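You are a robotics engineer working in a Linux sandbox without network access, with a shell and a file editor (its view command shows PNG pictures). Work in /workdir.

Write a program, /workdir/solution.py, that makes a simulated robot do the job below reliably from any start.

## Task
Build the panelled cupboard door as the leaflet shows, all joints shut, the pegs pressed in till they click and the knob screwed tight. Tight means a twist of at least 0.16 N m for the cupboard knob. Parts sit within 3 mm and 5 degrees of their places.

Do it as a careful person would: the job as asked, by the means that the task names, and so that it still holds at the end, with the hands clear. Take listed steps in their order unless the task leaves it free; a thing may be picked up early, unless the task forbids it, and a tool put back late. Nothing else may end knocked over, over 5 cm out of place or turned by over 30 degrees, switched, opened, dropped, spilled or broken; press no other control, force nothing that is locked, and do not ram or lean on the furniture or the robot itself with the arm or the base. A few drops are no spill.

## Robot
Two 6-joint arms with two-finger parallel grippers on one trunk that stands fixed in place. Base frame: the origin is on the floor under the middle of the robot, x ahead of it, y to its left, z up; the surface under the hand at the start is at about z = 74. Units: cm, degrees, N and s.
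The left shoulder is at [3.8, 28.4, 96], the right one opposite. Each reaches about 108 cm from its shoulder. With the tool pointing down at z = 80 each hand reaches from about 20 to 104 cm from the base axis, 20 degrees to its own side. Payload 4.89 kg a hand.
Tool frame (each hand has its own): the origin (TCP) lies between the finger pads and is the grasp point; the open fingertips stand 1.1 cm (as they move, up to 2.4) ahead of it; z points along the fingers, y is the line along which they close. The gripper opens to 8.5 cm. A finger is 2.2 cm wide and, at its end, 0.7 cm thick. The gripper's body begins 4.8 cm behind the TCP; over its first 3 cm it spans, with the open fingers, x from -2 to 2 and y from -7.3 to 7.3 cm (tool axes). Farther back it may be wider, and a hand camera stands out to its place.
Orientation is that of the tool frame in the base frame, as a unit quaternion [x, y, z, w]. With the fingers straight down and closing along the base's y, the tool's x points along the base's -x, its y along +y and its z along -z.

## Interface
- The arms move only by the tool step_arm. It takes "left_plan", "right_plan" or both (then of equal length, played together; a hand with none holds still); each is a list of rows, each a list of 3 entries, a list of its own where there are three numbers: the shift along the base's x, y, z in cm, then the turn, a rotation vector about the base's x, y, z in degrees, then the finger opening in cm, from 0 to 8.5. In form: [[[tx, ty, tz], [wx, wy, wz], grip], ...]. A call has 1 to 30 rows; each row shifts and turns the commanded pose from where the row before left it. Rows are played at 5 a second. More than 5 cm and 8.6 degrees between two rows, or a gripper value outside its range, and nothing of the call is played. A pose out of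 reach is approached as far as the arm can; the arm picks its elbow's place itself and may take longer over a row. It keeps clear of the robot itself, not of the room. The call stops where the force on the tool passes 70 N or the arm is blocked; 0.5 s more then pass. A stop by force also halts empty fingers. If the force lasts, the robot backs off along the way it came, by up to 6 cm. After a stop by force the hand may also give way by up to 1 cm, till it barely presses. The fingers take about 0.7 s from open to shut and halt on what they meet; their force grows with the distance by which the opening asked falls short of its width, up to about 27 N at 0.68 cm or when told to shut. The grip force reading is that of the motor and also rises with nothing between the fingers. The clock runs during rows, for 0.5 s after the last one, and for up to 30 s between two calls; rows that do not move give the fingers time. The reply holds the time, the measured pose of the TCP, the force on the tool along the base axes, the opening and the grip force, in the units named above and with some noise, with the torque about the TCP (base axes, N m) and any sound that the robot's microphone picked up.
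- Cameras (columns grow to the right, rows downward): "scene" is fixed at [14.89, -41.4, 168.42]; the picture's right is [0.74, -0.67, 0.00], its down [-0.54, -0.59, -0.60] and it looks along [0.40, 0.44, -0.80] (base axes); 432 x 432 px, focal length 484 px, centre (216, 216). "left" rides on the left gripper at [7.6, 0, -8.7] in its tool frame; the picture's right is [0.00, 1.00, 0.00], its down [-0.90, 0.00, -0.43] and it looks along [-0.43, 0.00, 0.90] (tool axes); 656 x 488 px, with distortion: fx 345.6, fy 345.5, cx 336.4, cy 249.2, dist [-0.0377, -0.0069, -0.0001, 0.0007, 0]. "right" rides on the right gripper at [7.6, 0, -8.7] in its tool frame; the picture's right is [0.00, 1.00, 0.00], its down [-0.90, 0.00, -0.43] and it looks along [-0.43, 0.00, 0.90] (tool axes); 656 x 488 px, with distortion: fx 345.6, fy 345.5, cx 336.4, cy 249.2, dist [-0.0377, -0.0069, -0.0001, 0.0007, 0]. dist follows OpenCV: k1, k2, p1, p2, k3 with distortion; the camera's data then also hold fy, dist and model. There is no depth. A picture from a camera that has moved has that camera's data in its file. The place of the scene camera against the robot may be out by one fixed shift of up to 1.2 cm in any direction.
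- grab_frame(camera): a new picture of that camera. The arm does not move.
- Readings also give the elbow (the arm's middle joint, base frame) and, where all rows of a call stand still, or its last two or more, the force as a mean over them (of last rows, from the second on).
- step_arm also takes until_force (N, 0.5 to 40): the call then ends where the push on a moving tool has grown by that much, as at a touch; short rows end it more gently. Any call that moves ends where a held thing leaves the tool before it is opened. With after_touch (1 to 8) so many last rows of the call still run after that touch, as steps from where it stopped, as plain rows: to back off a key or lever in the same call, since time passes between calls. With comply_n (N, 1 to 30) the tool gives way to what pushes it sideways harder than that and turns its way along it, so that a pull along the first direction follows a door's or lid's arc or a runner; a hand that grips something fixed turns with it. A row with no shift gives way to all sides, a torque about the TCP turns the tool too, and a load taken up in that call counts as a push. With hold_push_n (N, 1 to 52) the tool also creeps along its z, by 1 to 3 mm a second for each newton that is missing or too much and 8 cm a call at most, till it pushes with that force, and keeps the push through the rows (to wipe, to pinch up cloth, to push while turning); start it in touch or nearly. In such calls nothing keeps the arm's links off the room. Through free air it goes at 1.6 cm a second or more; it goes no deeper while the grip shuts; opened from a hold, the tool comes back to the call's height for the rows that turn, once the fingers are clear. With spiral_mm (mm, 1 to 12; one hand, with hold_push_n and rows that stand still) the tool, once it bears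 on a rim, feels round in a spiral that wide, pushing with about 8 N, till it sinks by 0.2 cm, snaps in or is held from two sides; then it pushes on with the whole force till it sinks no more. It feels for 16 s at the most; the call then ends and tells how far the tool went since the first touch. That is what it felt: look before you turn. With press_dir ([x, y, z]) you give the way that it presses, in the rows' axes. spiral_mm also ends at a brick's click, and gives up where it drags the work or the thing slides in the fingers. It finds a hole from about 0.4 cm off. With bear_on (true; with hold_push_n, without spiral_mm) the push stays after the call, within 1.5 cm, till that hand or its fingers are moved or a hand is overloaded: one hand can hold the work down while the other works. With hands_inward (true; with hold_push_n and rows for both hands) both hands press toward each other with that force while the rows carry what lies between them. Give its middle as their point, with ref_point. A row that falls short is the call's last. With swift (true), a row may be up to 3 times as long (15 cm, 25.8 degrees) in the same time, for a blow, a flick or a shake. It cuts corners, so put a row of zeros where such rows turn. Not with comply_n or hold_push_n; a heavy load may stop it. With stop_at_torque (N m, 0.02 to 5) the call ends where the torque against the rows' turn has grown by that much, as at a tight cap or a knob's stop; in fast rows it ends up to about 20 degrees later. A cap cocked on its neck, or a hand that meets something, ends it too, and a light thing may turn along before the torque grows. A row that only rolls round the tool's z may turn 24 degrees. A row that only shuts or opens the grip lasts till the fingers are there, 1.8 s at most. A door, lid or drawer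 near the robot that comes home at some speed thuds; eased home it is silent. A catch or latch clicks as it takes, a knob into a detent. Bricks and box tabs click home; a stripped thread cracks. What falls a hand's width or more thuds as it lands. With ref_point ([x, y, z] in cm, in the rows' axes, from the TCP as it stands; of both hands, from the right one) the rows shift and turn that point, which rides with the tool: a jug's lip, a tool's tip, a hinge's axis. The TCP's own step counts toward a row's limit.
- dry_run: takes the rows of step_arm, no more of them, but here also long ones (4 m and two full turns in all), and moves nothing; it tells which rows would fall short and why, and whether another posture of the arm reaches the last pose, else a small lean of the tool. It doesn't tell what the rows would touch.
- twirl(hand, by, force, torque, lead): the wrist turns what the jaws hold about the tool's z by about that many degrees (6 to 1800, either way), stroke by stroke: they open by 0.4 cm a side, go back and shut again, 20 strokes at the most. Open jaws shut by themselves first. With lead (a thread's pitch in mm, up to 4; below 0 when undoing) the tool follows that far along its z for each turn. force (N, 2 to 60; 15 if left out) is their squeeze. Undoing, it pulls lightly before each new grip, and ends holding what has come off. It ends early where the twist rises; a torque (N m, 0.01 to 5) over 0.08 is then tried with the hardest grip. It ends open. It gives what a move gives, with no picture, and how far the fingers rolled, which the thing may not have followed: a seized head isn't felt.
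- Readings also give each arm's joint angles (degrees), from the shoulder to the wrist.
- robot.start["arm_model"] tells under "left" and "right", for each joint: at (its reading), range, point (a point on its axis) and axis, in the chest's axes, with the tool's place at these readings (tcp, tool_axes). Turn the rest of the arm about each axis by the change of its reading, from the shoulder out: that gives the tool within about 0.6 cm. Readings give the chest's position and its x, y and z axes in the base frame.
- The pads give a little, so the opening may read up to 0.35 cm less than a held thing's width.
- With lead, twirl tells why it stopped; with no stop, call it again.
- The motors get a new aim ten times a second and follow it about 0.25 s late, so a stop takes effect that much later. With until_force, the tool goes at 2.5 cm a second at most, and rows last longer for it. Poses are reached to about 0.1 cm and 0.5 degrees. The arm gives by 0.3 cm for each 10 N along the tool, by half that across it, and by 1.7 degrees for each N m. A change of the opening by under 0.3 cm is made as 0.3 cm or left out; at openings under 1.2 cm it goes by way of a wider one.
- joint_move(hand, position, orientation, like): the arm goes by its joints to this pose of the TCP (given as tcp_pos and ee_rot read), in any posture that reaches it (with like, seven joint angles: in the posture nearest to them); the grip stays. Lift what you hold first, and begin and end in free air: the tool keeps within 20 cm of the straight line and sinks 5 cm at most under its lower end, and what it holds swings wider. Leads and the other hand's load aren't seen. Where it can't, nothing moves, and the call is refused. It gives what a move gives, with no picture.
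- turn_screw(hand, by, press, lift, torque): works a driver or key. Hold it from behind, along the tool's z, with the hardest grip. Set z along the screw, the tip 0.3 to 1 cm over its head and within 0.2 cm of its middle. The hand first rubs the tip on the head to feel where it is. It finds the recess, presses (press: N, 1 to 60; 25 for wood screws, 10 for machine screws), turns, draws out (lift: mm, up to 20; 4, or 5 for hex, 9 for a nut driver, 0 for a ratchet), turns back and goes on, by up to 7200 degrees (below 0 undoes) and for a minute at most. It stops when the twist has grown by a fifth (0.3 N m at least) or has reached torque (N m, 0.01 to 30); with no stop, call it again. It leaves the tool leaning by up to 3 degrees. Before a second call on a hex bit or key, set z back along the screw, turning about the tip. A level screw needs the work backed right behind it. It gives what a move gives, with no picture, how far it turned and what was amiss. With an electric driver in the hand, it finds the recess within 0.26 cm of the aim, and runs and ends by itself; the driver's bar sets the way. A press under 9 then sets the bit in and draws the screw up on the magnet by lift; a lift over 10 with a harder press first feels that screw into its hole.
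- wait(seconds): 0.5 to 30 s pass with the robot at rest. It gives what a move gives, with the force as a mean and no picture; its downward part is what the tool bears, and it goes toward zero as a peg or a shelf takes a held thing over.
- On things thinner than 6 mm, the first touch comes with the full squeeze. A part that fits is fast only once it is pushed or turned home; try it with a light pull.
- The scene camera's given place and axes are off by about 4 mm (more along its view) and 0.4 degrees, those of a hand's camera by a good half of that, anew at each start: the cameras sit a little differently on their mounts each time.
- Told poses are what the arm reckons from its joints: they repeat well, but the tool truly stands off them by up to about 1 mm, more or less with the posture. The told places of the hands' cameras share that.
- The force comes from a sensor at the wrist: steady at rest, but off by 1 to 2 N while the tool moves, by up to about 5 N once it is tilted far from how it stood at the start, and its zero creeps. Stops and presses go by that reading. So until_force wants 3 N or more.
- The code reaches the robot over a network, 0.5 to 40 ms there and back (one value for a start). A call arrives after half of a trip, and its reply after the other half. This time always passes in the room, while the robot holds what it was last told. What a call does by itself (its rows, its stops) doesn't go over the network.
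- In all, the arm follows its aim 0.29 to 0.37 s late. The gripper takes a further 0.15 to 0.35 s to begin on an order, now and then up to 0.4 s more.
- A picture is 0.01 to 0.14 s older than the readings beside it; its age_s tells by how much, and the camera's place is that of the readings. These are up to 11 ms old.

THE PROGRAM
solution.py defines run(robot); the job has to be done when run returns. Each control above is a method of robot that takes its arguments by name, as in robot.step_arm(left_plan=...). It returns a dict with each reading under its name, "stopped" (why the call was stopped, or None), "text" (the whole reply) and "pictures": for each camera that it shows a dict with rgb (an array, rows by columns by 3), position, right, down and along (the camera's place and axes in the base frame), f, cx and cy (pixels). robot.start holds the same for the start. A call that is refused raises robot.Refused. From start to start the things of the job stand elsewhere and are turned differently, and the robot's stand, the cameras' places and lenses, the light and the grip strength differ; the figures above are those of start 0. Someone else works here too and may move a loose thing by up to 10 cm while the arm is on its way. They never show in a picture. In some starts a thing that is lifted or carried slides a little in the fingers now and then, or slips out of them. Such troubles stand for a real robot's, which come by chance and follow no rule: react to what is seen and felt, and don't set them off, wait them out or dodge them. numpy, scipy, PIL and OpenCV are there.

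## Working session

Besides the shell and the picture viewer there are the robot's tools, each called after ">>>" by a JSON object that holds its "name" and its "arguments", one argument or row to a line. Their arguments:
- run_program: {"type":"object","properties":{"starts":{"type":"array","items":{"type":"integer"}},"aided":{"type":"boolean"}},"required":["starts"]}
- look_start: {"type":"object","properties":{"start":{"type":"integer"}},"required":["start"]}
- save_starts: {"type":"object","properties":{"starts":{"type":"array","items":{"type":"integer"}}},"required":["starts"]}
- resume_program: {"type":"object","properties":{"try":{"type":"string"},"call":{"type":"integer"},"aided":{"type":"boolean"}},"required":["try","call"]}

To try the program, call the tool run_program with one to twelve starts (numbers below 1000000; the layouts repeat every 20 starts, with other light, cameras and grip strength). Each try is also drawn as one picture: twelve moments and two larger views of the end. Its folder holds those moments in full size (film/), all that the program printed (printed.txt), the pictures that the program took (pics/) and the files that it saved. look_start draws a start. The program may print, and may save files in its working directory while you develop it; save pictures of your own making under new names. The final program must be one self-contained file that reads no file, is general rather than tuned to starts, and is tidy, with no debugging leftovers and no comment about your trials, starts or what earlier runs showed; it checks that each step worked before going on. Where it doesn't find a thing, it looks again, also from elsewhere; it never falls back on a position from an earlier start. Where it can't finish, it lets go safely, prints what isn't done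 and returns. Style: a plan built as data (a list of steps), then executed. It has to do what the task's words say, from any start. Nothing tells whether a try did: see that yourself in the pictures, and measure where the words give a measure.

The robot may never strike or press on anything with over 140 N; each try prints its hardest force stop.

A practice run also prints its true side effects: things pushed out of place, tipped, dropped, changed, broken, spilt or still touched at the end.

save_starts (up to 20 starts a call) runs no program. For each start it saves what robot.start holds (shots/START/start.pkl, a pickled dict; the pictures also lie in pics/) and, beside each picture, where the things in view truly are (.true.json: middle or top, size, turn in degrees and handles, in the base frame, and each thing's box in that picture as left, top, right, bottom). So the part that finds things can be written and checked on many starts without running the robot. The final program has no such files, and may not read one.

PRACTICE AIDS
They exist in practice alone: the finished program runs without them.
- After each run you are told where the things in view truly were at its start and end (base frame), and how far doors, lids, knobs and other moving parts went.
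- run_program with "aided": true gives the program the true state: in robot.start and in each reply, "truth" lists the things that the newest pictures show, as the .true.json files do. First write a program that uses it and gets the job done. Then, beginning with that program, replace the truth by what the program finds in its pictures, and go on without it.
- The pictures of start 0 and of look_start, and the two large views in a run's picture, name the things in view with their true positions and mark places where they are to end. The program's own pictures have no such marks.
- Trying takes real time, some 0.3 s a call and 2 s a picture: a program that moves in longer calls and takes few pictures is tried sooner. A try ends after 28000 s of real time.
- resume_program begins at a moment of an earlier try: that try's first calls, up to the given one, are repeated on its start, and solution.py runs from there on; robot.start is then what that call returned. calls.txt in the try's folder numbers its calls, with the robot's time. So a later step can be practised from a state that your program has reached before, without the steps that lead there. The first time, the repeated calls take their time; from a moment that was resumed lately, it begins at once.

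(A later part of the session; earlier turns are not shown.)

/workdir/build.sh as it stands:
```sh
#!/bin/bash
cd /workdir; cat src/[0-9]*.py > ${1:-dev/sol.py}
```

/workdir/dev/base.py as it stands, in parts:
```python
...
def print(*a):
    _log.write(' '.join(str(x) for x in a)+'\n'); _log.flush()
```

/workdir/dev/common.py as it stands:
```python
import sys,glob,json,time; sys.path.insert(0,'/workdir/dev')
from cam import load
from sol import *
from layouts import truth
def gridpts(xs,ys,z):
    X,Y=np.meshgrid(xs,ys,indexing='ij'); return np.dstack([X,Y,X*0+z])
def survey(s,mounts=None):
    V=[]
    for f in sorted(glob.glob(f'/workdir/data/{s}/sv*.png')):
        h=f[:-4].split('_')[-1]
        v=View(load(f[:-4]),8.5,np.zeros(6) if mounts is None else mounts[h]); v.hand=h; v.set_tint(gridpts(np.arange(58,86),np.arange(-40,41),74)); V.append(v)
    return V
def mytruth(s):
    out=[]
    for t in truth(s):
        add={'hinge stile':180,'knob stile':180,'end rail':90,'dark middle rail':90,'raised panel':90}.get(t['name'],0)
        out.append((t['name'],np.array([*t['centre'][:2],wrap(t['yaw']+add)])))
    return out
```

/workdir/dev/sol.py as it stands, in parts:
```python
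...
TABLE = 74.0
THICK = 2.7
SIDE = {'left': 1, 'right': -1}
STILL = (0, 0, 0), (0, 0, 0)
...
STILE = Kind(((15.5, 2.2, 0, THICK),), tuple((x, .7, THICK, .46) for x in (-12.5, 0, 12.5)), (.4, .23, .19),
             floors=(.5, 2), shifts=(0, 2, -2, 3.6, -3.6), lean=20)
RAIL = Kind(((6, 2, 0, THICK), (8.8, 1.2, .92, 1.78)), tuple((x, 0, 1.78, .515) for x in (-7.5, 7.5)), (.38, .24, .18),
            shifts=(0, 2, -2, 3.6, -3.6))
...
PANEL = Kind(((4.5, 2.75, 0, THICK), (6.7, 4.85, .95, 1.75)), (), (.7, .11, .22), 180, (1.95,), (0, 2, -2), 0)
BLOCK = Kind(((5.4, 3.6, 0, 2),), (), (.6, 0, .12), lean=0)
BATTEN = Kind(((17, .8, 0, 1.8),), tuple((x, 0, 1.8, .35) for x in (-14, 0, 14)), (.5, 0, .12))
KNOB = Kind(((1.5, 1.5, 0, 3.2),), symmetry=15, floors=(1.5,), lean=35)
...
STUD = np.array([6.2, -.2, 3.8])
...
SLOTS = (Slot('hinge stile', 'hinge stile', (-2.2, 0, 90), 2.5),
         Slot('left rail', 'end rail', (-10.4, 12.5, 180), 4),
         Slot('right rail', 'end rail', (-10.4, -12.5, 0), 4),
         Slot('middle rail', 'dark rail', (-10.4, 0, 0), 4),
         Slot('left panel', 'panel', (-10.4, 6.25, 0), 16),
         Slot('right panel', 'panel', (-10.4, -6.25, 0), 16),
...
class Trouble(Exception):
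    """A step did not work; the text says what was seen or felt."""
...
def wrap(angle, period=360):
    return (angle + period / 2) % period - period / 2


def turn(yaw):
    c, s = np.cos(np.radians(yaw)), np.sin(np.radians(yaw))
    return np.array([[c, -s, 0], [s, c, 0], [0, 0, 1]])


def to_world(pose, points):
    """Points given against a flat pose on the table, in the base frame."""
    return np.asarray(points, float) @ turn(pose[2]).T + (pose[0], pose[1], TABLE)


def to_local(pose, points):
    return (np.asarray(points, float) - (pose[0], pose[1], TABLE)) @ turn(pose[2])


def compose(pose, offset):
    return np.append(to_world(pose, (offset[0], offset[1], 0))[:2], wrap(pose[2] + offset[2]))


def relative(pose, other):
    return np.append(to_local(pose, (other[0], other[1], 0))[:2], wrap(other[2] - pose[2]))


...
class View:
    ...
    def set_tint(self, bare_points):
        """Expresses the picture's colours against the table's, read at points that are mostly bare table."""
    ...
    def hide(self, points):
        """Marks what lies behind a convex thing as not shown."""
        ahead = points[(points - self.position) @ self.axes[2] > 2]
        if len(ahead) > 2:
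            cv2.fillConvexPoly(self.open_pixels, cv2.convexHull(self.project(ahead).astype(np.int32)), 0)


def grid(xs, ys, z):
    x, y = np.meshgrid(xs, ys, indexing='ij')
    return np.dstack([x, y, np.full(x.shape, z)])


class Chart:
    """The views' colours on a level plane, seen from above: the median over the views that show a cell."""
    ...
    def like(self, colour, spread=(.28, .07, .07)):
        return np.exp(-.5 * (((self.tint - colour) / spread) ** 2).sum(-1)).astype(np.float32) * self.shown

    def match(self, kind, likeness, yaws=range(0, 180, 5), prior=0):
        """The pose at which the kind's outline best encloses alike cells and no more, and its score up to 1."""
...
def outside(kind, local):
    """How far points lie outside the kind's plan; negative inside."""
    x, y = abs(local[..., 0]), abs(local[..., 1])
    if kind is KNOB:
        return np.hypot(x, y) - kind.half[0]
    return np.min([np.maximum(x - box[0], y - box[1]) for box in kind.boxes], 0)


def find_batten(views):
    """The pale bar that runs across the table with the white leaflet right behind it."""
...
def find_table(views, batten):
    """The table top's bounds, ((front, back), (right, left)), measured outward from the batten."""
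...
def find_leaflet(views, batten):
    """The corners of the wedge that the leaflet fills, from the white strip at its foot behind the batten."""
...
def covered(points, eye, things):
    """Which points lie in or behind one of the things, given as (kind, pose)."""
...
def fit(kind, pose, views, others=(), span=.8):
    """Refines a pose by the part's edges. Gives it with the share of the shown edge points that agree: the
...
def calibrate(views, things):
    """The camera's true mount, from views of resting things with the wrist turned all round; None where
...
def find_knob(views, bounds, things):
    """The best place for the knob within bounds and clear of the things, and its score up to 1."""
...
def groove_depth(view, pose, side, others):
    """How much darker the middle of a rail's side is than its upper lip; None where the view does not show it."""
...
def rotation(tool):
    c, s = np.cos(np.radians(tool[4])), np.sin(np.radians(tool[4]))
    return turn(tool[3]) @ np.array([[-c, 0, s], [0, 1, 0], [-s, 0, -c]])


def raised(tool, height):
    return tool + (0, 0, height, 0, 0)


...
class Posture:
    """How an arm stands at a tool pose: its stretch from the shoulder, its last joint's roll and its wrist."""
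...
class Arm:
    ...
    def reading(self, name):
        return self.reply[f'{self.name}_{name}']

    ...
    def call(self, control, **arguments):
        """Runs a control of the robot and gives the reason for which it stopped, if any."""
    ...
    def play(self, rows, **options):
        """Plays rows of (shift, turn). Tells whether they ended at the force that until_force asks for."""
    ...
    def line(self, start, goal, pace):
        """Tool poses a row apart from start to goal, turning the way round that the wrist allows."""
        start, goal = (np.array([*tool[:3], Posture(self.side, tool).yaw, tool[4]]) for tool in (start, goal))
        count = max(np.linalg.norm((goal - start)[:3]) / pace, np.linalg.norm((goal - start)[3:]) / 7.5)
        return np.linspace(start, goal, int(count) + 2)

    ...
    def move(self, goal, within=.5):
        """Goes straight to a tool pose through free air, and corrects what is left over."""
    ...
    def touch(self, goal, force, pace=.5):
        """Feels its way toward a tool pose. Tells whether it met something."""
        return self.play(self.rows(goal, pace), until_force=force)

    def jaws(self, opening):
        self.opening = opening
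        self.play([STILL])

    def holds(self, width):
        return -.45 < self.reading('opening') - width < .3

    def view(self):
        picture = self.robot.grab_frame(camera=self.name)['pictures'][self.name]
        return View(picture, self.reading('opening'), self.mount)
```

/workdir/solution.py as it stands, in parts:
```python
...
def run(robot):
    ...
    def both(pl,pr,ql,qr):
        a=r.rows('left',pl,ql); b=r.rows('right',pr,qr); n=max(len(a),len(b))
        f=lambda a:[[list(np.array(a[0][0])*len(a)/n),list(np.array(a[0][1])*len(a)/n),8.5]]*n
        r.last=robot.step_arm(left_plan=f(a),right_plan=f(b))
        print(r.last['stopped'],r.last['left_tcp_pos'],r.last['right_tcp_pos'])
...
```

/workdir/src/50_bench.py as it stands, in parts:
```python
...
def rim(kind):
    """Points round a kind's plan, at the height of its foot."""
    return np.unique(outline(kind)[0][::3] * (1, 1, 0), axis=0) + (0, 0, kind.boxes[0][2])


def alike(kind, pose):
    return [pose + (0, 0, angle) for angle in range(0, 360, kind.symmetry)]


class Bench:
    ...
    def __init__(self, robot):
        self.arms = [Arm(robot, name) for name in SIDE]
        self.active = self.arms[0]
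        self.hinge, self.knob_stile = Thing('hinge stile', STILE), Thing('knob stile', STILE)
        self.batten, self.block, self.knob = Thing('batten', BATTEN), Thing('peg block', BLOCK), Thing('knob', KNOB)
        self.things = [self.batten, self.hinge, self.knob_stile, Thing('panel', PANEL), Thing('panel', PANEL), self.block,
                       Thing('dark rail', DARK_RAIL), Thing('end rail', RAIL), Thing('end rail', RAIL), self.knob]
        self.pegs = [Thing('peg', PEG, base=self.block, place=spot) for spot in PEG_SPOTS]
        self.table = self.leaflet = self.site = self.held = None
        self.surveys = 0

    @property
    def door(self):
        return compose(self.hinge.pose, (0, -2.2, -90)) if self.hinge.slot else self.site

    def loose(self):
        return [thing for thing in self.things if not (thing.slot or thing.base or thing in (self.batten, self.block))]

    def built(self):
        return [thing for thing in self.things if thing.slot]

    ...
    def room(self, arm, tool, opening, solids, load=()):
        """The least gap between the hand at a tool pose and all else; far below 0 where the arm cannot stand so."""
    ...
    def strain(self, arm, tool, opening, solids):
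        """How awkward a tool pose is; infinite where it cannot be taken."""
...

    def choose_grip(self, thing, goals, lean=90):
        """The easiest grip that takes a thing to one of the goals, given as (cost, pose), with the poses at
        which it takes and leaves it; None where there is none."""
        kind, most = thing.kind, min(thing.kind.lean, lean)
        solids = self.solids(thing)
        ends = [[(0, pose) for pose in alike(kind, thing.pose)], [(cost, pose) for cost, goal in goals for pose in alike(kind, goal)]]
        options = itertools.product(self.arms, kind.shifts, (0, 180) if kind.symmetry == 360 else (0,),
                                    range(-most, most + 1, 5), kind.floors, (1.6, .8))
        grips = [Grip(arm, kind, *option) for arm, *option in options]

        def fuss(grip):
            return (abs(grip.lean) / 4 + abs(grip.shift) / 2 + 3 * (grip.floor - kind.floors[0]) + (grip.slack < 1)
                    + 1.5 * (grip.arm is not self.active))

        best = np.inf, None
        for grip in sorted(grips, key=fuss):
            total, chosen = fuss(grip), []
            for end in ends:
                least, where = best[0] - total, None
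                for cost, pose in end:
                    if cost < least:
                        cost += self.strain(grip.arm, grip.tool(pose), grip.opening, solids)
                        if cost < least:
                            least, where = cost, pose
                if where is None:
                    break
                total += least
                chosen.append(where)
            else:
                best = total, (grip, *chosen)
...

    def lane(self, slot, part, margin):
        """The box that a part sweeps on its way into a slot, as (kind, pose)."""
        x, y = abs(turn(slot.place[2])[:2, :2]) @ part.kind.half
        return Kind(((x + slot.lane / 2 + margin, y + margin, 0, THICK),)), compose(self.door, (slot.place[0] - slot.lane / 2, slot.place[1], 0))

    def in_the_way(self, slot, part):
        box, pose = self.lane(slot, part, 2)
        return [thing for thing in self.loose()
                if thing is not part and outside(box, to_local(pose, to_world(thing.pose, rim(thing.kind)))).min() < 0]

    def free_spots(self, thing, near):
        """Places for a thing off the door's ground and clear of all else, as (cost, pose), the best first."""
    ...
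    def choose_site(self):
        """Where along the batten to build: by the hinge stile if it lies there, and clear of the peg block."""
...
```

```bash
cd /workdir && python3 - <<'E'
p='src/50_bench.py'; s=open(p).read()
s=s.replace('''    def choose_grip(self, thing, goals, lean=90):
        """The easiest grip that takes a thing to one of the goals, given as (cost, pose), with the poses at
        which it takes and leaves it; None where there is none."""
        kind, most = thing.kind, min(thing.kind.lean, lean)
        solids = self.solids(thing)
        ends = [[(0, pose) for pose in alike(kind, thing.pose)], [(cost, pose) for cost, goal in goals for pose in alike(kind, goal)]]
        options = itertools.product(self.arms, kind.shifts, (0, 180) if kind.symmetry == 360 else (0,),
                                    range(-most, most + 1, 5), kind.floors, (1.6, .8))
''','''    def choose_grip(self, thing, start, goals, **limits):
        """The easiest grip that takes a thing from the start to one of the goals, given as (cost, pose), with
        the poses at which it takes and leaves it; None where there is none. Limits override the thing's kind."""
        kind, solids = replace(thing.kind, **limits), self.solids(thing)
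        ends = [[(cost, pose) for cost, place in end for pose in alike(kind, place)] for end in ([(0, start)], goals)]
        options = itertools.product(self.arms, kind.shifts, (0, 180) if kind.symmetry == 360 else (0,),
                                    range(-kind.lean, kind.lean + 1, 5), kind.floors, (1.6, .8))
''')
s=s.replace('''        self.surveys = 0
''','''        self.surveys = 0
        self.done = set()
''')
s=s.replace('''    def lane(self, slot''','''    def vantage(self, arm, pose, aim):
        """A clear tool pose, turned like the flat pose, that has it at the aim in the tool frame; None if there is none."""
        for lean in (0, 10, 20, -10):
            tool = np.array([*to_world(pose, (0, 0, 2)), pose[2], lean])
            tool[:3] -= rotation(tool) @ aim
            if self.room(arm, tool, 8.5, self.solids()) > 1:
                return tool

    def route(self, arm, goal, load):
        """Waypoints to a tool pose: straight, else by way of a height, else also backing off from the leaflet."""
        if self.leaflet is None:
            return [goal]
        up, over = (np.maximum(tool, (0, -999, TABLE + 12, -999, -999)) for tool in (arm.tool, goal))
        backs = [np.minimum(tool, (self.batten.pose[0] - 22, 999, 999, 999, 999)) for tool in (up, over)]
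        solids = self.solids()

        def gap(way):
            return min(1.2, *(self.room(arm, tool, arm.opening, solids, load)
                              for a, b in zip([arm.tool] + way, way) for tool in arm.line(a, b, 2)[1:]))

        return max([[goal], [up, over, goal], [up, *backs, over, goal]], key=gap)

    def lane(self, slot''')
open(p,'w').write(s)
E
cat > src/60_handling.py <<'E'


# ---------------------------------------------------------------- looking and handling

class Workshop(Bench):
    """Looks at the things and moves them, one arm at a time while the other rests."""

    def travel(self, arm, goal, opening=None):
        if arm is not self.active:
            self.travel(self.active, self.active.rest)
            self.active = arm
        if opening is not None:
            arm.opening = opening
        load = []
        if self.held:
            thing, grip, pose = self.held
            tool = grip.tool(pose)
            load = [np.pad((to_world(pose, rim(thing.kind)) - tool[:3]) @ rotation(tool), ((0, 0), (0, 1)))]
        for tool in self.route(arm, goal, load):
            if np.abs(wrap(tool - arm.tool)).max() > .3:
                arm.move(tool)
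        if self.held and not arm.holds(self.held[0].kind.width):
            raise Trouble(f'the {self.held[0].name} has left the fingers')

    def view(self, arm):
        view = arm.view()
        if self.table is None:
            view.set_tint(grid(np.arange(58, 86), np.arange(-40, 41), TABLE))
            return view
        view.hide(self.leaflet.points)
        bare = grid(*(np.arange(low, high) for low, high in self.table), TABLE).reshape(-1, 3)
        view.set_tint(bare[~covered(bare, view.position, self.solids())])
        return view

    def measure(self, thing, views):
        """Where the views show a thing that is near its last place; None if they do not."""
        if thing.kind is KNOB:
            score, pose = find_knob(views, thing.pose[:2, None] + (-1.5, 1.5), [])
            return pose if score > .3 else None
        pose, share = fit(thing.kind, thing.pose, views, self.solids(thing))
        return pose if share > (.2 if thing.slot else .35) else None

    def locate(self, arm, thing):
        pose = self.measure(thing, [self.view(arm)])
        if pose is None:
            raise Trouble(f'the {thing.name} is not seen where it lay')
        thing.place = pose

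    def survey(self):
        """Looks over the whole table, each time from other places, and finds all that is not built in."""
        sway = np.array([(0, 0, 0, 0, 0), (-3, 4, -2, 10, 0), (1, -4, -4, -10, 0)][self.surveys % 3])
        self.surveys += 1
        views = []
        for arm in sorted(self.arms, key=lambda arm: arm is not self.active):
            for x, y, z, lean in ((56, 11, 114, -10), (74, 11, 112, 0), (74, 42, 112, 0), (56, 42, 114, -10)):
                self.travel(arm, sway + (x, 4 + y * arm.side, z, 0, lean), 8.5)
                views.append(self.view(arm))
        if self.site is None:
            self.find_fixtures(views)
        for thing in self.things[1:]:
            if thing.place is not None and thing.base is None:
                pose = self.measure(thing, views)
                if pose is None and thing.slot:
                    self.unseat(thing)
                thing.place = pose
        for kind, height, mark in ((STILE, 2.7, brassiness), (PANEL, 2, None), (BLOCK, 2, None), (RAIL, 2.4, paleness)):
            lost = [thing for thing in self.things if thing.place is None and thing.kind.boxes == kind.boxes]
            if lost:
                self.find_parts(views, lost, height, mark)
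        if self.knob.place is None:
            score, pose = find_knob(views, self.table + (1, -1), self.solids())
            if score < .3:
                raise Trouble('the knob is not found')
            self.knob.place = pose

    def find_fixtures(self, views):
        batten = find_batten(views)
        if batten is None:
            raise Trouble('the batten is not found')
        self.batten.place = fit(BATTEN, batten, views)[0]
        self.table, self.leaflet = find_table(views, batten), ConvexHull(find_leaflet(views, batten))
        for view in views:
            view.hide(self.leaflet.points)

    def find_parts(self, views, lost, height, mark):
        """Finds parts of one shape, and tells them apart by a mark that rises from the first to the last."""
        kind = lost[-1].kind
        chart = Chart(views, self.table + (-2, 2), height)
        likeness = np.max([chart.like(thing.kind.colour) for thing in lost], 0)
        solids, poses = self.solids(), []
        for thing in lost:
            for taken, pose in solids:
                likeness *= outside(taken, to_local(pose, chart.points)) > .5
            score, pose = chart.match(kind, likeness, prior=-1. * (chart.points[..., 0] > self.table[0, 1] - 1.5))
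            pose, share = max((fit(kind, pose + (0, 0, flip), views, solids) for flip in (0, 180)), key=lambda found: found[1])
            if score < .2 or share < .25:
                raise Trouble(f'a {thing.name} is not found')
            poses.append(pose)
            solids.append((kind, pose))
        if kind is BLOCK:
            poses[0][2] = self.block_yaw = self.block_yaw + wrap(poses[0][2] - self.block_yaw, 180)
        for thing, pose in zip(lost, sorted(poses, key=lambda pose: mark(views, pose)) if mark else poses):
            thing.place, thing.groove_seen = pose, False

    def unseat(self, part):
        """Notes that a part no longer sits in the door."""
        self.done.discard(part.slot.name)
        part.place, part.base, part.slot = part.pose, None, None

    def find_groove(self, rail):
        """Looks at an end rail's sides, and turns its pose so that the groove is on its +y side."""
        depths = {}
        for side, arm in itertools.product((1, -1), sorted(self.arms, key=lambda arm: -arm.side * rail.pose[1])):
            tool = self.vantage(arm, rail.pose - (0, 0, 90 * side), (-3.5, 0, 7))
            if tool is None or side in depths or max(depths.values(), default=0) > .3:
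                continue
            self.travel(arm, tool, 8.5)
            self.locate(arm, rail)
            depth = groove_depth(self.view(arm), rail.pose, side, self.solids(rail))
            if depth is not None:
                depths[side] = depth
        if sum(side * (depth - .17) for side, depth in depths.items()) < 0:
            rail.place = rail.place + (0, 0, 180)
        rail.groove_seen = len(depths) == 2 or max(depths.values(), default=0) > .3

    def inspect(self):
        """Looks at the door from above. Parts that are seen off their places count as not built in."""
        arm = self.active
        tool = self.vantage(arm, compose(self.door, (-11.5, 0, 0)), (1.9, 0, 19))
        if tool is None:
            raise Trouble('the door cannot be looked at from above')
        self.travel(arm, tool, 8.5)
        views = [self.view(arm)]
        poses = {part: self.measure(part, views) for part in self.built()}
        if poses[self.hinge] is None:
            raise Trouble('the hinge stile is not seen where it lay')
        self.hinge.place = poses.pop(self.hinge)
        for part, pose in poses.items():
            if pose is not None:
                off = relative(compose(self.door, part.slot.place), pose)
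                if (np.abs(off) > (.25, .25, 2.5)).any():
                    self.unseat(part)
                if part.base is None:
                    part.place = pose
        return [part for part, pose in poses.items() if pose is not None and part.slot]

    def grasp(self, thing, grip, pose):
        """Closes the fingers on a thing. The pose is the thing's own or, where it is symmetric, one alike."""
        arm, turned = grip.arm, relative(thing.pose, pose)
        self.travel(arm, raised(grip.tool(pose), HOVER), 8.5)
        self.locate(arm, thing.base or thing)
        pose = compose(thing.pose, turned)
        arm.opening = grip.opening
        arm.move(raised(grip.tool(pose), HOVER - 1.5), .08)
        if arm.touch(grip.tool(pose), 6):
            raise Trouble(f'the fingers met something on their way down to the {thing.name}')
        self.held = thing, grip, None
        arm.jaws(0)
        if not arm.holds(thing.kind.width):
            raise Trouble(f'the fingers shut to {arm.reading("opening")} cm, which is not the {thing.name}')
        return pose

    def lift(self, thing, grip, pose):
        pose = self.grasp(thing, grip, pose)
        self.held = thing, grip, pose
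        thing.place = thing.base = None
        grip.arm.move(raised(grip.tool(pose), HOVER))

    def lower(self, pose):
        """Lowers the held thing at a pose till it rests. Gives how far above the table's level that is."""
        _, grip, _ = self.held
        tool = grip.tool(pose)
        self.travel(grip.arm, raised(tool, HOVER))
        grip.arm.touch(raised(tool, 1), 5)
        for force in (4, 12):
            grip.arm.touch(raised(tool, -.8), force, .2)
            if grip.arm.tool[2] - tool[2] < 1:
                break
        return grip.arm.tool[2] - tool[2]

    def let_go(self):
        (_, grip, _), self.held = self.held, None
        grip.arm.jaws(grip.opening)
        grip.arm.move(raised(grip.arm.tool, HOVER))

    def carry(self, thing, grip, start, goal):
        self.lift(thing, grip, start)
        if self.lower(goal) > 1:
            raise Trouble(f'something lies where the {thing.name} was to be set down')
        thing.place = goal
        self.let_go()
        self.locate(grip.arm, thing)

    def park(self, thing, onward=None, **limits):
        """Moves a thing off the door's ground; with an onward pose, to where one grip can take it on to that."""
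        spots = self.free_spots(thing, thing.pose if onward is None else onward)
        if onward is not None:
            spots = list(itertools.islice((spot for spot in spots if self.choose_grip(thing, spot[1], [(0, onward)], **limits)), 16))
        choice = self.choose_grip(thing, thing.pose, spots)
        if choice is None:
            raise Trouble(f'there is no way to move the {thing.name} aside')
        self.carry(thing, *choice)

    def way_to(self, thing, goal, **limits):
        """A grip that takes a thing to the goal, if need be after moving it or its nearest neighbour."""
        if not self.choose_grip(thing, thing.pose, [(0, thing.pose)]):
            others = [other for other in self.loose() if other is not thing]
            if others:
                self.park(min(others, key=lambda other: outside(other.kind, to_local(other.pose, to_world(thing.pose, rim(thing.kind)))).min()))
        if not self.choose_grip(thing, thing.pose, [(0, goal)], **limits):
            self.park(thing, goal, **limits)
        choice = self.choose_grip(thing, thing.pose, [(0, goal)], **limits)
        if choice is None:
            raise Trouble(f'no grip takes the {thing.name} to its place')
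        return choice

    def secure(self):
        """Puts back what is still held, lets go and lifts the hand."""
        arm = self.active
        if self.held:
            thing, _, pose = self.held
            if pose is not None and arm.holds(thing.kind.width):
                arm.move(raised(arm.tool, max(TABLE + 12 - arm.tool[2], 0)))
                self.lower(pose)
                thing.place = pose
            self.let_go()
        arm.move(raised(arm.tool, max(TABLE + 12 - arm.tool[2], 0)))
E
sed -i 's/        self.surveys = 0/        self.surveys = self.block_yaw = 0/' src/50_bench.py
cat > src/70_steps.py <<'E'


# ---------------------------------------------------------------- the steps

def look_around(shop):
    for arm in shop.arms:
        shop.travel(arm, arm.rest)
    shop.survey()


def true_camera(shop, index):
    """Measures how a hand's camera sits, by looking at resting parts with the wrist turned all round."""
    arm = shop.arms[index]
    parts = [thing for thing in shop.loose() if thing.kind is not KNOB]
    for part in sorted(parts, key=lambda part: np.linalg.norm(part.pose[:2] - (60, 30 * arm.side))):
        x, y, _ = part.pose
        heading = -Posture(arm.side, np.array([x, y, 90, 0, 0])).roll
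        tools = [np.array([x, y + aside, TABLE + height, heading + roll, 0]) for height, aside, rolls in
                 ((18, 3, (45, 135)), (9.5, 0, (135, 45, -45, -135)), (18, -3, (-135, -45))) for roll in rolls]
        if all(shop.room(arm, tool, 8.5, shop.solids()) > 2 for tool in tools):
            break
    else:
        raise Trouble(f'the {arm.name} hand has no room to turn above any part')
    views = []
    for tool in tools:
        shop.travel(arm, tool, 8.5)
        views.append(shop.view(arm))
    mount = calibrate(views, [(thing.kind, thing.pose) for thing in parts if np.linalg.norm(thing.pose[:2] - (x, y)) < 22])
    if mount is None:
        raise Trouble(f'the views of the {arm.name} camera do not agree')
    arm.mount = mount


def lay_out(shop):
    shop.survey()
    shop.choose_site()


def lag(shop, part, slot):
    """A part's pose against its slot, in the door's axes; the yaw as far as the part's symmetry tells."""
    off = relative(shop.door, part.pose) - slot.place
    return np.append(off[:2], wrap(off[2], part.kind.symmetry))


def in_lane(shop, part, slot):
    behind, aside, yaw = lag(shop, part, slot)
    return -slot.lane - 3 < behind < .5 and abs(aside) < (5 if part is shop.hinge else 1) and abs(yaw) < 10


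def join(shop, slot):
    """Brings a part to the start of its lane, slides it home and looks whether it sits."""
    start = compose(shop.door, np.add(slot.place, (-slot.lane, 0, 0)))
    part = min((thing for thing in shop.loose() if thing.name == slot.part),
               key=lambda thing: np.linalg.norm((thing.pose - start)[:2]))
    for thing in shop.in_the_way(slot, part):
        shop.park(thing)
    for _ in range(3):
        if part.kind is RAIL and not part.groove_seen:
            shop.find_groove(part)
        if in_lane(shop, part, slot):
            break
        shop.carry(part, *shop.way_to(part, start))
    else:
        raise Trouble(f'the {part.name} does not lie in its lane')
    slide(shop, part, slot)
    part.slot = slot
    if part.kind is not STILE:
        part.base, part.place = shop.hinge, relative(SLOTS[0].place, np.array(slot.place))
    if part not in shop.inspect() + [shop.hinge]:
        if part.slot:
            shop.unseat(part)
        raise Trouble(f'the {part.name} is not seen sitting in its place')


def slide(shop, part, slot):
    """Holds a part on the table and pushes it along its lane till it stops; feels sideways if it stops short."""
    part.place = part.pose - (0, 0, wrap(part.pose[2] - shop.door[2] - slot.place[2]) - lag(shop, part, slot)[2])
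    choice = shop.choose_grip(part, part.pose, [(0, compose(shop.door, slot.place))], symmetry=360)
    if choice is None:
        raise Trouble(f'no grip slides the {part.name} home')
    grip, arm = choice[0], choice[0].arm
    if arm is not shop.active and shop.hinge.slot:
        shop.travel(arm, arm.rest)
        shop.inspect()
    shop.grasp(part, grip, part.pose)
    start = lag(shop, part, slot)[0]

    def tool(behind, aside=0):
        return grip.tool(compose(shop.door, np.add(slot.place, (behind, aside, 0))))

    arm.touch(tool(start), 12, .3)
    short = -start
    for aside in (0, .12, -.12, .25, -.25, .4, -.4):
        arm.touch(tool(max(start, -short - .5), aside), 12, .3)
        if not arm.touch(tool(max(start, -1), aside), 15, .4):
            arm.touch(tool(1.2, aside), 20 if part is shop.knob_stile else 12, .15)
        short = (tool(0) - arm.tool)[:3] @ turn(shop.door[2])[:, 0]
        if short < .3:
            shop.let_go()
            part.place = compose(shop.door, slot.place)
            return
    arm.touch(tool(-slot.lane), 20, .4)
    part.place = compose(shop.door, np.add(slot.place, (-slot.lane, 0, 0)))
    raise Trouble(f'the {part.name} stops {short:.1f} cm short of its place')


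def search_pattern(step, along, across):
    """Points of a honeycomb within an ellipse, from the middle outward."""
    points = [((i + j % 2 / 2) * step, j * step * .87) for i in range(-9, 10) for j in range(-9, 10)]
    return sorted((p for p in points if np.hypot(p[0] / along, p[1] / across) <= 1), key=lambda p: np.hypot(p[0] / along, p[1] / across))


def set_peg(shop, stile_name, along):
    """Takes a peg and lets it into a hole of a stile."""
    stile = next(thing for thing in shop.built() if thing.name == stile_name)
    spot = np.array([along, .7, 0])
    hole = compose(stile.pose, spot)
    spare = sorted((peg for peg in shop.pegs if peg.place is not None and peg.base not in shop.built()),
                   key=lambda peg: np.linalg.norm((peg.pose - hole)[:2]))
    for peg in spare:
        if choice := shop.choose_grip(peg, peg.pose, [(0, hole)]):
            break
    else:
        raise Trouble('no peg can be brought to the hole')
    grip, start, goal = choice
    arm, turned = grip.arm, spot + relative(hole, goal)
    shop.lift(peg, grip, start)
    shop.travel(arm, raised(grip.tool(goal), HOVER))
    shop.locate(arm, stile)
    arm.clicks = 0
    for offset in search_pattern(.3, .95, .55):
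        tool = grip.tool(compose(compose(stile.pose, turned), (*offset, 0)))
        arm.move(raised(tool, 3), .08)
        arm.touch(raised(tool, -.7), 6, .3)
        if arm.tool[2] - tool[2] < .6:
            break
        arm.move(raised(arm.tool, tool[2] + 3 - arm.tool[2]))
    else:
        raise Trouble('the peg does not go into the hole')
    peg.base, peg.place = stile, spot
    shop.let_go()


def press_peg(shop, stile_name, along):
    """Presses a peg that stands in its hole with the shut fingers till it clicks."""
    peg = next(peg for peg in shop.pegs if peg.base and peg.base.name == stile_name and peg.place[0] == along)
    choice = shop.choose_grip(peg, peg.pose, [(0, peg.pose)], boxes=((0, 0, 0, 0),), floors=(4.75,))
    if choice is None:
        raise Trouble('no hand can press the peg')
    grip, pose, _ = choice
    arm, tool = grip.arm, grip.tool(pose)
    shop.travel(arm, raised(tool, 3), 0)
    arm.clicks = 0
    arm.move(raised(tool, 1.5), .1)
    arm.touch(raised(tool, -3.5), 30, .2)
    if not arm.clicks:
        arm.play([STILL] * 25, hold_push_n=52, press_dir=[0, 0, -1])
    arm.move(raised(tool, 3))
    if not arm.clicks:
        raise Trouble('the peg does not click')


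def seat_knob(shop):
    """Feels the knob onto the stud and gives it its first half turn."""
    knob, stile = shop.knob, shop.knob_stile
    grip, start, goal = shop.way_to(knob, compose(stile.pose, (*STUD[:2], 0)), lean=0)
    arm = grip.arm
    shop.lift(knob, grip, start)
    yaw = goal[2] - Posture(arm.side, grip.tool(goal)).roll

    def tool(spot, offset, height):
        return raised(grip.tool(compose((*compose(stile.pose, (*spot, 0))[:2], yaw), (*offset, 0))), height)

    def feel(spot, offset, level):
        """The height at which the knob's foot comes to rest, by the tool."""
        arm.move(tool(spot, offset, level + .7), .04)
        arm.touch(tool(spot, offset, level - 1.2), 4, .1)
        height = arm.tool[2] - tool(spot, offset, 0)[2]
        arm.move(raised(arm.tool, level + .7 - height))
        return height

    shop.travel(arm, tool(STUD[:2], (0, 0), HOVER + 1))
    shop.locate(arm, stile)
    top = feel(STUD[:2] + (-2.2, 0), (0, 0), THICK + .3) + STUD[2] - THICK
    arm.move(raised(arm.tool, 1.5))
    for offset in search_pattern(.11, .75, .4):
        arm.move(tool(STUD[:2], offset, top + .4), .04)
        arm.touch(tool(STUD[:2], offset, top - 1.5), 4, .1)
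        sunk = tool(STUD[:2], offset, top)[2] - arm.tool[2]
        if .25 < sunk < .8:
            break
        arm.move(raised(arm.tool, sunk + .4))
    else:
        raise Trouble('the knob does not go onto the stud')
    arm.play([((0, 0, 0), (0, 0, -8))] * 18, hold_push_n=5)
    knob.base, knob.place = stile, np.array([*STUD[:2], 0])
    shop.held = knob, grip, None


def screw_knob(shop):
    """Turns the knob till the twist rises."""
    arm = shop.active
    centre = arm.tool[:2]
    for _ in range(12):
        stopped = arm.call('twirl', hand=arm.name, by=360, force=20, torque=.25, lead=1)
        if stopped and 'torque asked' in stopped:
            shop.let_go()
            return
        if stopped:
            raise Trouble(stopped)
        arm.move(np.array([*centre, *arm.tool[2:4], 0]), .1)
    raise Trouble('the knob does not come tight')


def check_door(shop):
    if shop.knob_stile not in shop.inspect():
        raise Trouble('the knob stile is not seen sitting in its place')
E
cat > src/80_run.py <<'E'


# ---------------------------------------------------------------- the plan

@dataclass(frozen=True)
class Step:
    name: str
    action: callable
    arguments: tuple = ()


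PEG_HOLES = [(stile, where, along * way) for stile, way in (('hinge stile', 1), ('knob stile', -1))
             for where, along in (('left', 12.5), ('middle', 0), ('right', -12.5))]

PLAN = [Step('first look', look_around),
        *(Step(f'{name} camera', true_camera, (index,)) for index, name in enumerate(SIDE)),
        Step('site of the door', lay_out),
        *(Step(slot.name, join, (slot,)) for slot in SLOTS),
        *(Step(f'{where} peg of the {stile} {state}', action, (stile, along)) for stile, where, along in PEG_HOLES
          for state, action in (('set', set_peg), ('pressed', press_peg))),
        Step('knob set', seat_knob),
        Step('knob tight', screw_knob),
        Step('last look', check_door)]

ATTEMPTS = 5


def run(robot):
    shop = Workshop(robot)
    setbacks = {step.name: 0 for step in PLAN}
    troubled = False
    while (left := [step for step in PLAN if step.name not in shop.done]) and setbacks[left[0].name] < ATTEMPTS:
        step = left[0]
        try:
            if troubled:
                shop.secure()
                shop.survey()
                troubled = False
            else:
                step.action(shop, *step.arguments)
                shop.done.add(step.name)
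        except Trouble as trouble:
            print(f'{step.name}: {trouble}')
            setbacks[step.name] += 1
            troubled = True
    try:
        shop.secure()
        shop.travel(shop.active, shop.active.rest)
    except Trouble as trouble:
        print(f'standing clear: {trouble}')
    print('Not done: ' + ', '.join(step.name for step in left) if left else 'The door is built.')
E
./build.sh; python3 -c "import sys; sys.path.insert(0,'dev'); import sol; print(len(sol.PLAN))"; wc -l dev/sol.py
```

```text
26
1280 dev/sol.py
```

```bash
cd /workdir && wc -l src/*.py && cat > dev/t_plan.py <<'E'
from common import *
import sol,pickle,os
class FR: start={}
class FA(Arm):
    def __init__(s,robot,name):
        s.name,s.side=name,SIDE[name]; s.opening=8.5; s.clicks=0; s.rest=np.array([50,52*s.side,104,0,0.]); s._t=s.rest.copy(); s.mount=np.zeros(6)
    tool=property(lambda s:s._t.copy())
    def move(s,g,within=0):
        P=Posture(s.side,g)
        if not P.possible: LOG.append(f'!!impossible {s.name} {g.round(1)} {P.stretch:.1f} {P.roll:.0f}')
        s._t=np.array(g,float)
    def touch(s,g,f,pace=0):
        g=np.array(g,float); s.move(g); sh=SH[0]; s.clicks+=1
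        fn=sys._getframe(1); L=fn.f_locals
        if fn.f_code.co_name=='seat_knob': s._t[2]+=1.05
        return False
    def jaws(s,o): s.opening=o
    def holds(s,w): return True
    def play(s,*a,**k): return False
    def call(s,*a,**k): return 'torque asked'
sol.Arm=FA; SH=[0]; LOG=[]
class FW(Workshop):
    def view(s,arm): return None
    def measure(s,t,v): return t.pose
    def survey(s): pass
    def route(s,arm,goal,load):
        way=super().route(arm,goal,load); solids=s.solids()
        g=min(s.room(arm,t,arm.opening,solids,load) for a,b in zip([arm.tool]+way,way) for t in arm.line(a,b,2)[1:])
        if g<1: LOG.append(f'!route {g:.1f}')
        return way
    def find_groove(s,rail):
        n=sum(any(s.vantage(arm, rail.pose - (0, 0, 90 * side), (-3.5, 0, 7)) is not None for arm in s.arms) for side in (1,-1))
        if n<2: LOG.append(f'groove{n}')
        rail.groove_seen=True
    def park(s,t,onward=None,**k):
        p=t.pose; super().park(t,onward,**k); LOG.append(f"<{'relay' if onward is not None else 'park'} {t.name} {np.hypot(*(p-t.pose)[:2]):.0f}>")
    def grasp(s,t,g,p):
        LOG.append(f"{g.arm.name[0].upper()}"+(f"l{g.lean}" if g.lean else '')+(f"s{g.shift}" if g.shift else '')+('h' if g.floor!=t.kind.floors[0] else ''))
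        return super().grasp(t,g,p)
def fixtures(s):
    f=f'/workdir/data/fix{s}.pkl'
    if not os.path.exists(f):
        V=survey(s,pickle.load(open(f'/workdir/data/mount{s}.pkl','rb'))); b=find_batten(V); pickle.dump((fit(BATTEN,b,V)[0],find_table(V,b),find_leaflet(V,b)),open(f,'wb'))
    return pickle.load(open(f,'rb'))
def make(s):
    sh=FW(FR); SH[0]=sh; b,T,L=fixtures(s); sh.batten.place=b; sh.table=T; sh.leaflet=ConvexHull(L)
    N={'dark middle rail':'dark rail','raised panel':'panel','joint peg block':'peg block','cupboard knob':'knob'}
    for n,p in mytruth(s):
        for t in sh.things:
            if t.name==N.get(n,n) and t.place is None: t.place=p*(1,1,n!='cupboard knob'); break
    return sh
if __name__=='__main__':
  for s in map(int,sys.argv[1:]):
    sh=make(s); LOG.clear(); t0=time.time(); sh.choose_site()
    try:
        for st in PLAN[4:]:
            if 'pressed' not in st.name and 'peg' not in st.name: LOG.append('|')
            st.action(sh,*st.arguments)
    except Trouble as e: LOG.append(f'TROUBLE {st.name}: {e}')
    print(s,f'bx{sh.batten.pose[0]:.0f} u{(sh.site-sh.batten.pose)[1]:.1f}',' '.join(LOG),f'{time.time()-t0:.0f}s',flush=True)
E
export OMP_NUM_THREADS=1; (python3 dev/t_plan.py 0 1 2 3 4 5 6 7 8 9 > /tmp/a 2>&1 & python3 dev/t_plan.py 10 11 12 13 14 15 16 17 18 19 > /tmp/b 2>&1; wait); cat /tmp/a /tmp/b
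```

```text
  132 src/10_model.py
   75 src/20_view.py
   81 src/30_find.py
  193 src/35_fit.py
  121 src/40_arm.py
  183 src/50_bench.py
  227 src/60_handling.py
  217 src/70_steps.py
   51 src/80_run.py
 1280 total
0 bx82 u-0.0 | L Lh | L L | groove1 L L | L L | L L | L L | R Rs3.6h Ll5 L R R R R | TROUBLE knob set: there is no way to move the knob aside 7s
1 bx87 u4.5 | L <park panel 7> Lh | L L | R <park panel 34> L L | L L | L L | R L | R Ls3.6h L L L L L L | TROUBLE knob set: there is no way to move the knob aside 7s
2 bx72 u-2.4 | Lh | L <park dark rail 3> L L | R <park knob 20> L R | L L | R R | L L | R Rs3.6h R R R R R R | TROUBLE knob set: there is no way to move the knob aside 8s
3 bx82 u4.2 | Lh | L <park end rail 5> L L | R <park panel 10> R R | L L | L L | R R | R Rs3.6h Rl10 R R R R R | TROUBLE knob set: there is no way to move the knob aside 8s
4 bx82 u-2.2 | Lh | L <park dark rail 4> L L | L <park panel 44> Ls-2 L | L L | L L | L L | R Rs3.6h L L R R R R | TROUBLE knob set: there is no way to move the knob aside 8s
5 bx73 u0.0 | L <park panel 43> Lh | L L | L R | L L | R R | L R | R Rs-3.6h R R R R R R | TROUBLE knob set: there is no way to move the knob aside 7s
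6 bx82 u-2.9 | Lh | L L | R <park panel 16> L L | L <park knob 20> L L | L L | L L | R Rs3.6h Ll5 L R R R R | TROUBLE knob set: there is no way to move the knob aside 8s
7 bx87 u2.9 | Lh | L L | R <park knob 16> L R | L L | R L | L L | R Rs3.6h Ll15 Rl10 R R R R | TROUBLE knob set: there is no way to move the knob aside 9s
8 bx78 u-0.0 | L Lh | L L | L R | L L | R L | R <park knob 10> L L | R Rs3.6h Rl5 R R R R R | TROUBLE knob set: there is no way to move the knob aside 8s
9 bx87 u-0.0 | Lh | L L | R <park panel 13> R <park knob 23> L L | L L | L L | L L | R Rs3.6h Ll10 Ll5 R R R R | TROUBLE knob set: there is no way to move the knob aside 7s
10 bx77 u0.0 | L <park panel 37> L Lh | Ls-3.6 L | L R | L L | L L | L L | R Rs3.6h Rl5 R R R R R | TROUBLE knob set: there is no way to move the knob aside 7s
11 bx78 u-0.2 | Lh | L L | L R | R <park knob 26> L R | R R | L R | R Rs-3.6h R R R R R R | TROUBLE knob set: there is no way to move the knob aside 8s
12 bx92 u1.4 | Ll15s3.6h | L <park panel 30> L L | R <park knob 15> L R | L L | L L | R R | R Rs3.6h Ll15 Rl15 Rl5 Rl5 R R | TROUBLE knob set: there is no way to move the knob aside 9s
13 bx83 u-2.5 | Rh | L <park dark rail 8> L L | R <park panel 6> R <park knob 19> R R | R R | R R | L R | R Rs-3.6h Rl5 R R R R R | TROUBLE knob set: there is no way to move the knob aside 8s
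14 bx82 u1.1 | L <park end rail 22> R <park knob 31> R Rh | L L | R <park panel 11> L R | L L | L L | R R | R Rs3.6h Rl5 R R R R R | TROUBLE knob set: there is no way to move the knob aside 8s
15 bx87 u-1.5 | L Lh | L L | L R | L L | L L | L L | R Rs3.6h Ll15 Rl10 R R R R | TROUBLE knob set: there is no way to move the knob aside 7s
16 bx87 u-2.2 | R <park panel 33> Rs-2h | L L | R <park knob stile 18> L R | L L | L L | R R | R Rs3.6h Rl15 Rl5 R R R R | TROUBLE knob set: there is no way to move the knob aside 8s
17 bx82 u-1.6 | Lh | L L | R <park panel 15> L R | L L | L L | L L | R Rs3.6h Rl10 R R R R R | TROUBLE knob set: there is no way to move the knob aside 7s
18 bx77 u-0.0 | L Lh | L L | L R | L L | L L | L L | R Rs3.6h Rl5 R R R R R | TROUBLE knob set: there is no way to move the knob aside 7s
19 bx93 u0.1 | R <park end rail 37> Rl10s-3.6h | L <park dark rail 23> Ls-2 Ls-2 | Ls-2 <park panel 58> R R | L R | L L | L R | R Rs-3.6h Rl15 Rl5 R R R R | TROUBLE knob set: there is no way to move the knob aside 7s
```

```bash
cd /workdir && python3 - <<'E'
p='src/50_bench.py'; s=open(p).read()
s=s.replace('''    def choose_grip(self, thing, start, goals, **limits):
        """The easiest grip that takes a thing from the start to one of the goals, given as (cost, pose), with
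        the poses at which it takes and leaves it; None where there is none. Limits override the thing's kind."""''','''    def choose_grip(self, thing, start, goals, level=0, **limits):
        """The easiest grip that takes a thing from the start to one of the goals, which are given as (cost, pose)
        and lie a level above the table. Gives it with the poses at which it takes and leaves the thing, or None.
        Limits override those of the thing's kind."""''')
s=s.replace('for end in ends:','for end, height in zip(ends, (0, level)):').replace('self.strain(grip.arm, grip.tool(pose), grip.opening, solids)','self.strain(grip.arm, raised(grip.tool(pose), height), grip.opening, solids)')
open(p,'w').write(s)
p='src/70_steps.py'; s=open(p).read()
s=s.replace("(*STUD[:2], 0)), lean=0)","(*STUD[:2], 0)), level=THICK, lean=0)")
open(p,'w').write(s)
E
./build.sh; export OMP_NUM_THREADS=1; (python3 dev/t_plan.py 0 1 2 3 4 5 6 7 8 9 > /tmp/a 2>&1 & python3 dev/t_plan.py 10 11 12 13 14 15 16 17 18 19 > /tmp/b 2>&1; wait); cat /tmp/a /tmp/b | awk -F'|' '{print substr($1,1,3), $9,$10,$11}'
cat > dev/logger.py <<'E'


# ================================================================ DEV ONLY
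import time as _time, sys as _sys, traceback as _tb, builtins as _b, pickle as _pk
_log = open('log.txt', 'w'); _S = {}
def L(*a): _log.write(f"{_S.get('t', 0):6.1f} " + ' '.join(str(x) for x in a) + '\n'); _log.flush()
def print(*a): L('PRINT', *a); _b.print(*[str(x)[:130] for x in a])
def R2(x, n=2): return None if x is None else np.round(np.array(x, float), n).tolist()
_NM = {'dark rail': 'dark middle rail', 'panel': 'raised panel', 'peg block': 'joint peg block', 'knob': 'cupboard knob', 'peg': 'joint peg'}
def _err(name, pose):
    T = [t for t in _S.get('truth') or [] if t['name'] == _NM.get(name, name)]
    if not T or pose is None: return ''
    t = min(T, key=lambda t: np.hypot(*(pose[:2] - t['centre'][:2])))
    add = 180 if 'stile' in name else 90 if name in ('end rail', 'dark rail', 'panel') else 0
    return f"err {R2(pose[:2] - t['centre'][:2])} {wrap(pose[2] - t['yaw'] - add, 360 if 'stile' in name or name == 'end rail' else 180) * (name != 'knob'):.1f} tilt {t['tilt']}"
class _Proxy:
    def __init__(s, r): s.r = r; s.start = r.start; s.Refused = r.Refused; s.n = 0
    def __getattr__(s, k):
        def f(**a):
            o = getattr(s.r, k)(**a); s.n += 1; _S['t'] = o['clock']; _S['n'] = s.n
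            if k == 'grab_frame':
                _S['truth'] = o.get('truth'); L(f"  #{s.n} pic {a['camera']}"); return o
            h = a.get('hand') or ('left' if 'left_plan' in a else 'right')
            fn = _sys._getframe(2)
            while fn.f_code.co_name in ('play', 'call', 'move', 'touch', 'jaws', 'travel'): fn = fn.f_back
            ex = {x: v for x, v in a.items() if x not in ('hand', 'left_plan', 'right_plan')}
            q = Rotation.from_quat(o[h + '_ee_rot']).as_matrix(); yaw = np.degrees(np.arctan2(-q[0, 1], q[1, 1]))
            L(f"  #{s.n} {fn.f_code.co_name} {h[0]} p{o[h + '_tcp_pos']} y{yaw:.1f} l{np.degrees(np.arctan2(q[:, 2] @ turn(yaw)[:, 0], -q[2, 2])):.1f} F{o[h + '_contact_force']} g{o[h + '_opening']}",
              ex or '', (o['stopped'] or '')[:160].replace('the force on the tool changed by as much as was asked; the commanded pose now lies on the row', 'FORCE@').split('@')[0], o.get('heard') or '')
            return o
        return f
def _wrapf(owner, name, after):
    g = getattr(owner, name)
    def f(*a, **k):
        r = g(*a, **k); after(r, *a, **k); return r
    setattr(owner, name, f)
_fit = fit
def fit(*a, **k):
    r = _fit(*a, **k); _S['share'] = r[1]; return r
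_fk = find_knob
def find_knob(*a, **k):
    r = _fk(*a, **k); _S['share'] = r[0]; return r
_gd = groove_depth
def groove_depth(v, p, side, o):
    r = _gd(v, p, side, o); L('groove', side, R2(r)); return r
_cal = calibrate
def calibrate(*a):
    r = _cal(*a); L('mount', R2(r)); return r
_wrapf(Workshop, 'measure', lambda r, s, t, v: L('measure', t.name, R2(t.pose), '->', R2(r), f"q{_S['share']:.2f}", _err(t.name, r)))
_wrapf(Workshop, 'find_parts', lambda r, s, v, lost, *a: [L('found', t.name, R2(t.pose), _err(t.name, t.pose)) for t in lost])
_wrapf(Workshop, 'find_groove', lambda r, s, t: L('grooved', R2(t.pose), t.groove_seen, _err(t.name, t.pose)))
_wrapf(Workshop, 'unseat', lambda r, s, t: L('UNSEAT', t.name))
_wrapf(Workshop, 'grasp', lambda r, s, t, g, p: L('grasped', t.name, g.arm.name, g.shift, g.flip, g.lean, g.floor, g.slack))
def _mk(st):
    def act(shop, *a):
        L('STEP', st.name); _S['shop'] = shop
        r = [arm.robot for arm in shop.arms]; rp = [arm.reply for arm in shop.arms]
        for arm in shop.arms: arm.robot = arm.reply = None
        _pk.dump(_dump(shop), open(f"state_{_S.get('n', 0)}.pkl", 'wb'))
        for arm, x, y in zip(shop.arms, r, rp): arm.robot, arm.reply = x, y
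        st.action(shop, *a)
    return Step(st.name, act, st.arguments)
def _dump(shop):
    al = shop.things + shop.pegs
    return dict(things=[(t.place, None if t.base is None else al.index(t.base), None if t.slot is None else t.slot.name, t.groove_seen) for t in al],
                table=shop.table, leaflet=None if shop.leaflet is None else shop.leaflet.points, site=shop.site, done=set(shop.done), surveys=shop.surveys,
                block_yaw=shop.block_yaw, mounts=[a.mount for a in shop.arms], openings=[a.opening for a in shop.arms], active=shop.arms.index(shop.active))
def _load(shop, d):
    al = shop.things + shop.pegs
    for t, (p, b, sl, g) in zip(al, d['things']):
        t.place, t.base, t.slot, t.groove_seen = p, None if b is None else al[b], next((s for s in SLOTS if s.name == sl), None), g
    shop.table, shop.site, shop.done, shop.surveys, shop.block_yaw = d['table'], d['site'], d['done'], d['surveys'], d['block_yaw']
    shop.leaflet = ConvexHull(d['leaflet']); shop.active = shop.arms[d['active']]
    for a, m, o in zip(shop.arms, d['mounts'], d['openings']): a.mount, a.opening = m, o
PLAN = [_mk(s) for s in PLAN]
_run = run
RESUME = None
def run(robot):
    if RESUME:
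        init = Workshop.__init__
        def again(s, r): init(s, r); _load(s, _pk.loads(bytes.fromhex(RESUME)))
        Workshop.__init__ = again
    try: _run(_Proxy(robot))
    except Exception: L(_tb.format_exc()); _b.print(_tb.format_exc()[-400:])
E
cat > devbuild.sh <<'E'
#!/bin/bash
# devbuild.sh [state.pkl] : solution.py with the logger; with a state, resumes from it
cd /workdir; ./build.sh; cat dev/sol.py dev/logger.py > solution.py
if [ -n "$1" ]; then python3 - "$1" <<'P'
import sys,pickle,numpy as np
s=open('solution.py').read(); s=s.replace("RESUME = None","RESUME = '%s'"%open(sys.argv[1],'rb').read().hex()); open('solution.py','w').write(s)
P
fi
E
chmod +x devbuild.sh; ./devbuild.sh
```

```text
0 b  R     6s
1 b  L     5s
2 b  R     6s
3 b  R     6s
4 b  R     6s
5 b  R     6s
6 b  L     6s
7 b  R     6s
8 b  R     6s
9 b  R     6s
10   R     6s
11   R     6s
12   R     7s
13   R     6s
14   R     7s
15   Rl-35 !route 0.8 <relay knob 35> R     7s
16   R     5s
17   R     5s
18   R     5s
19   Rl-30 <relay knob 32> R     7s
```

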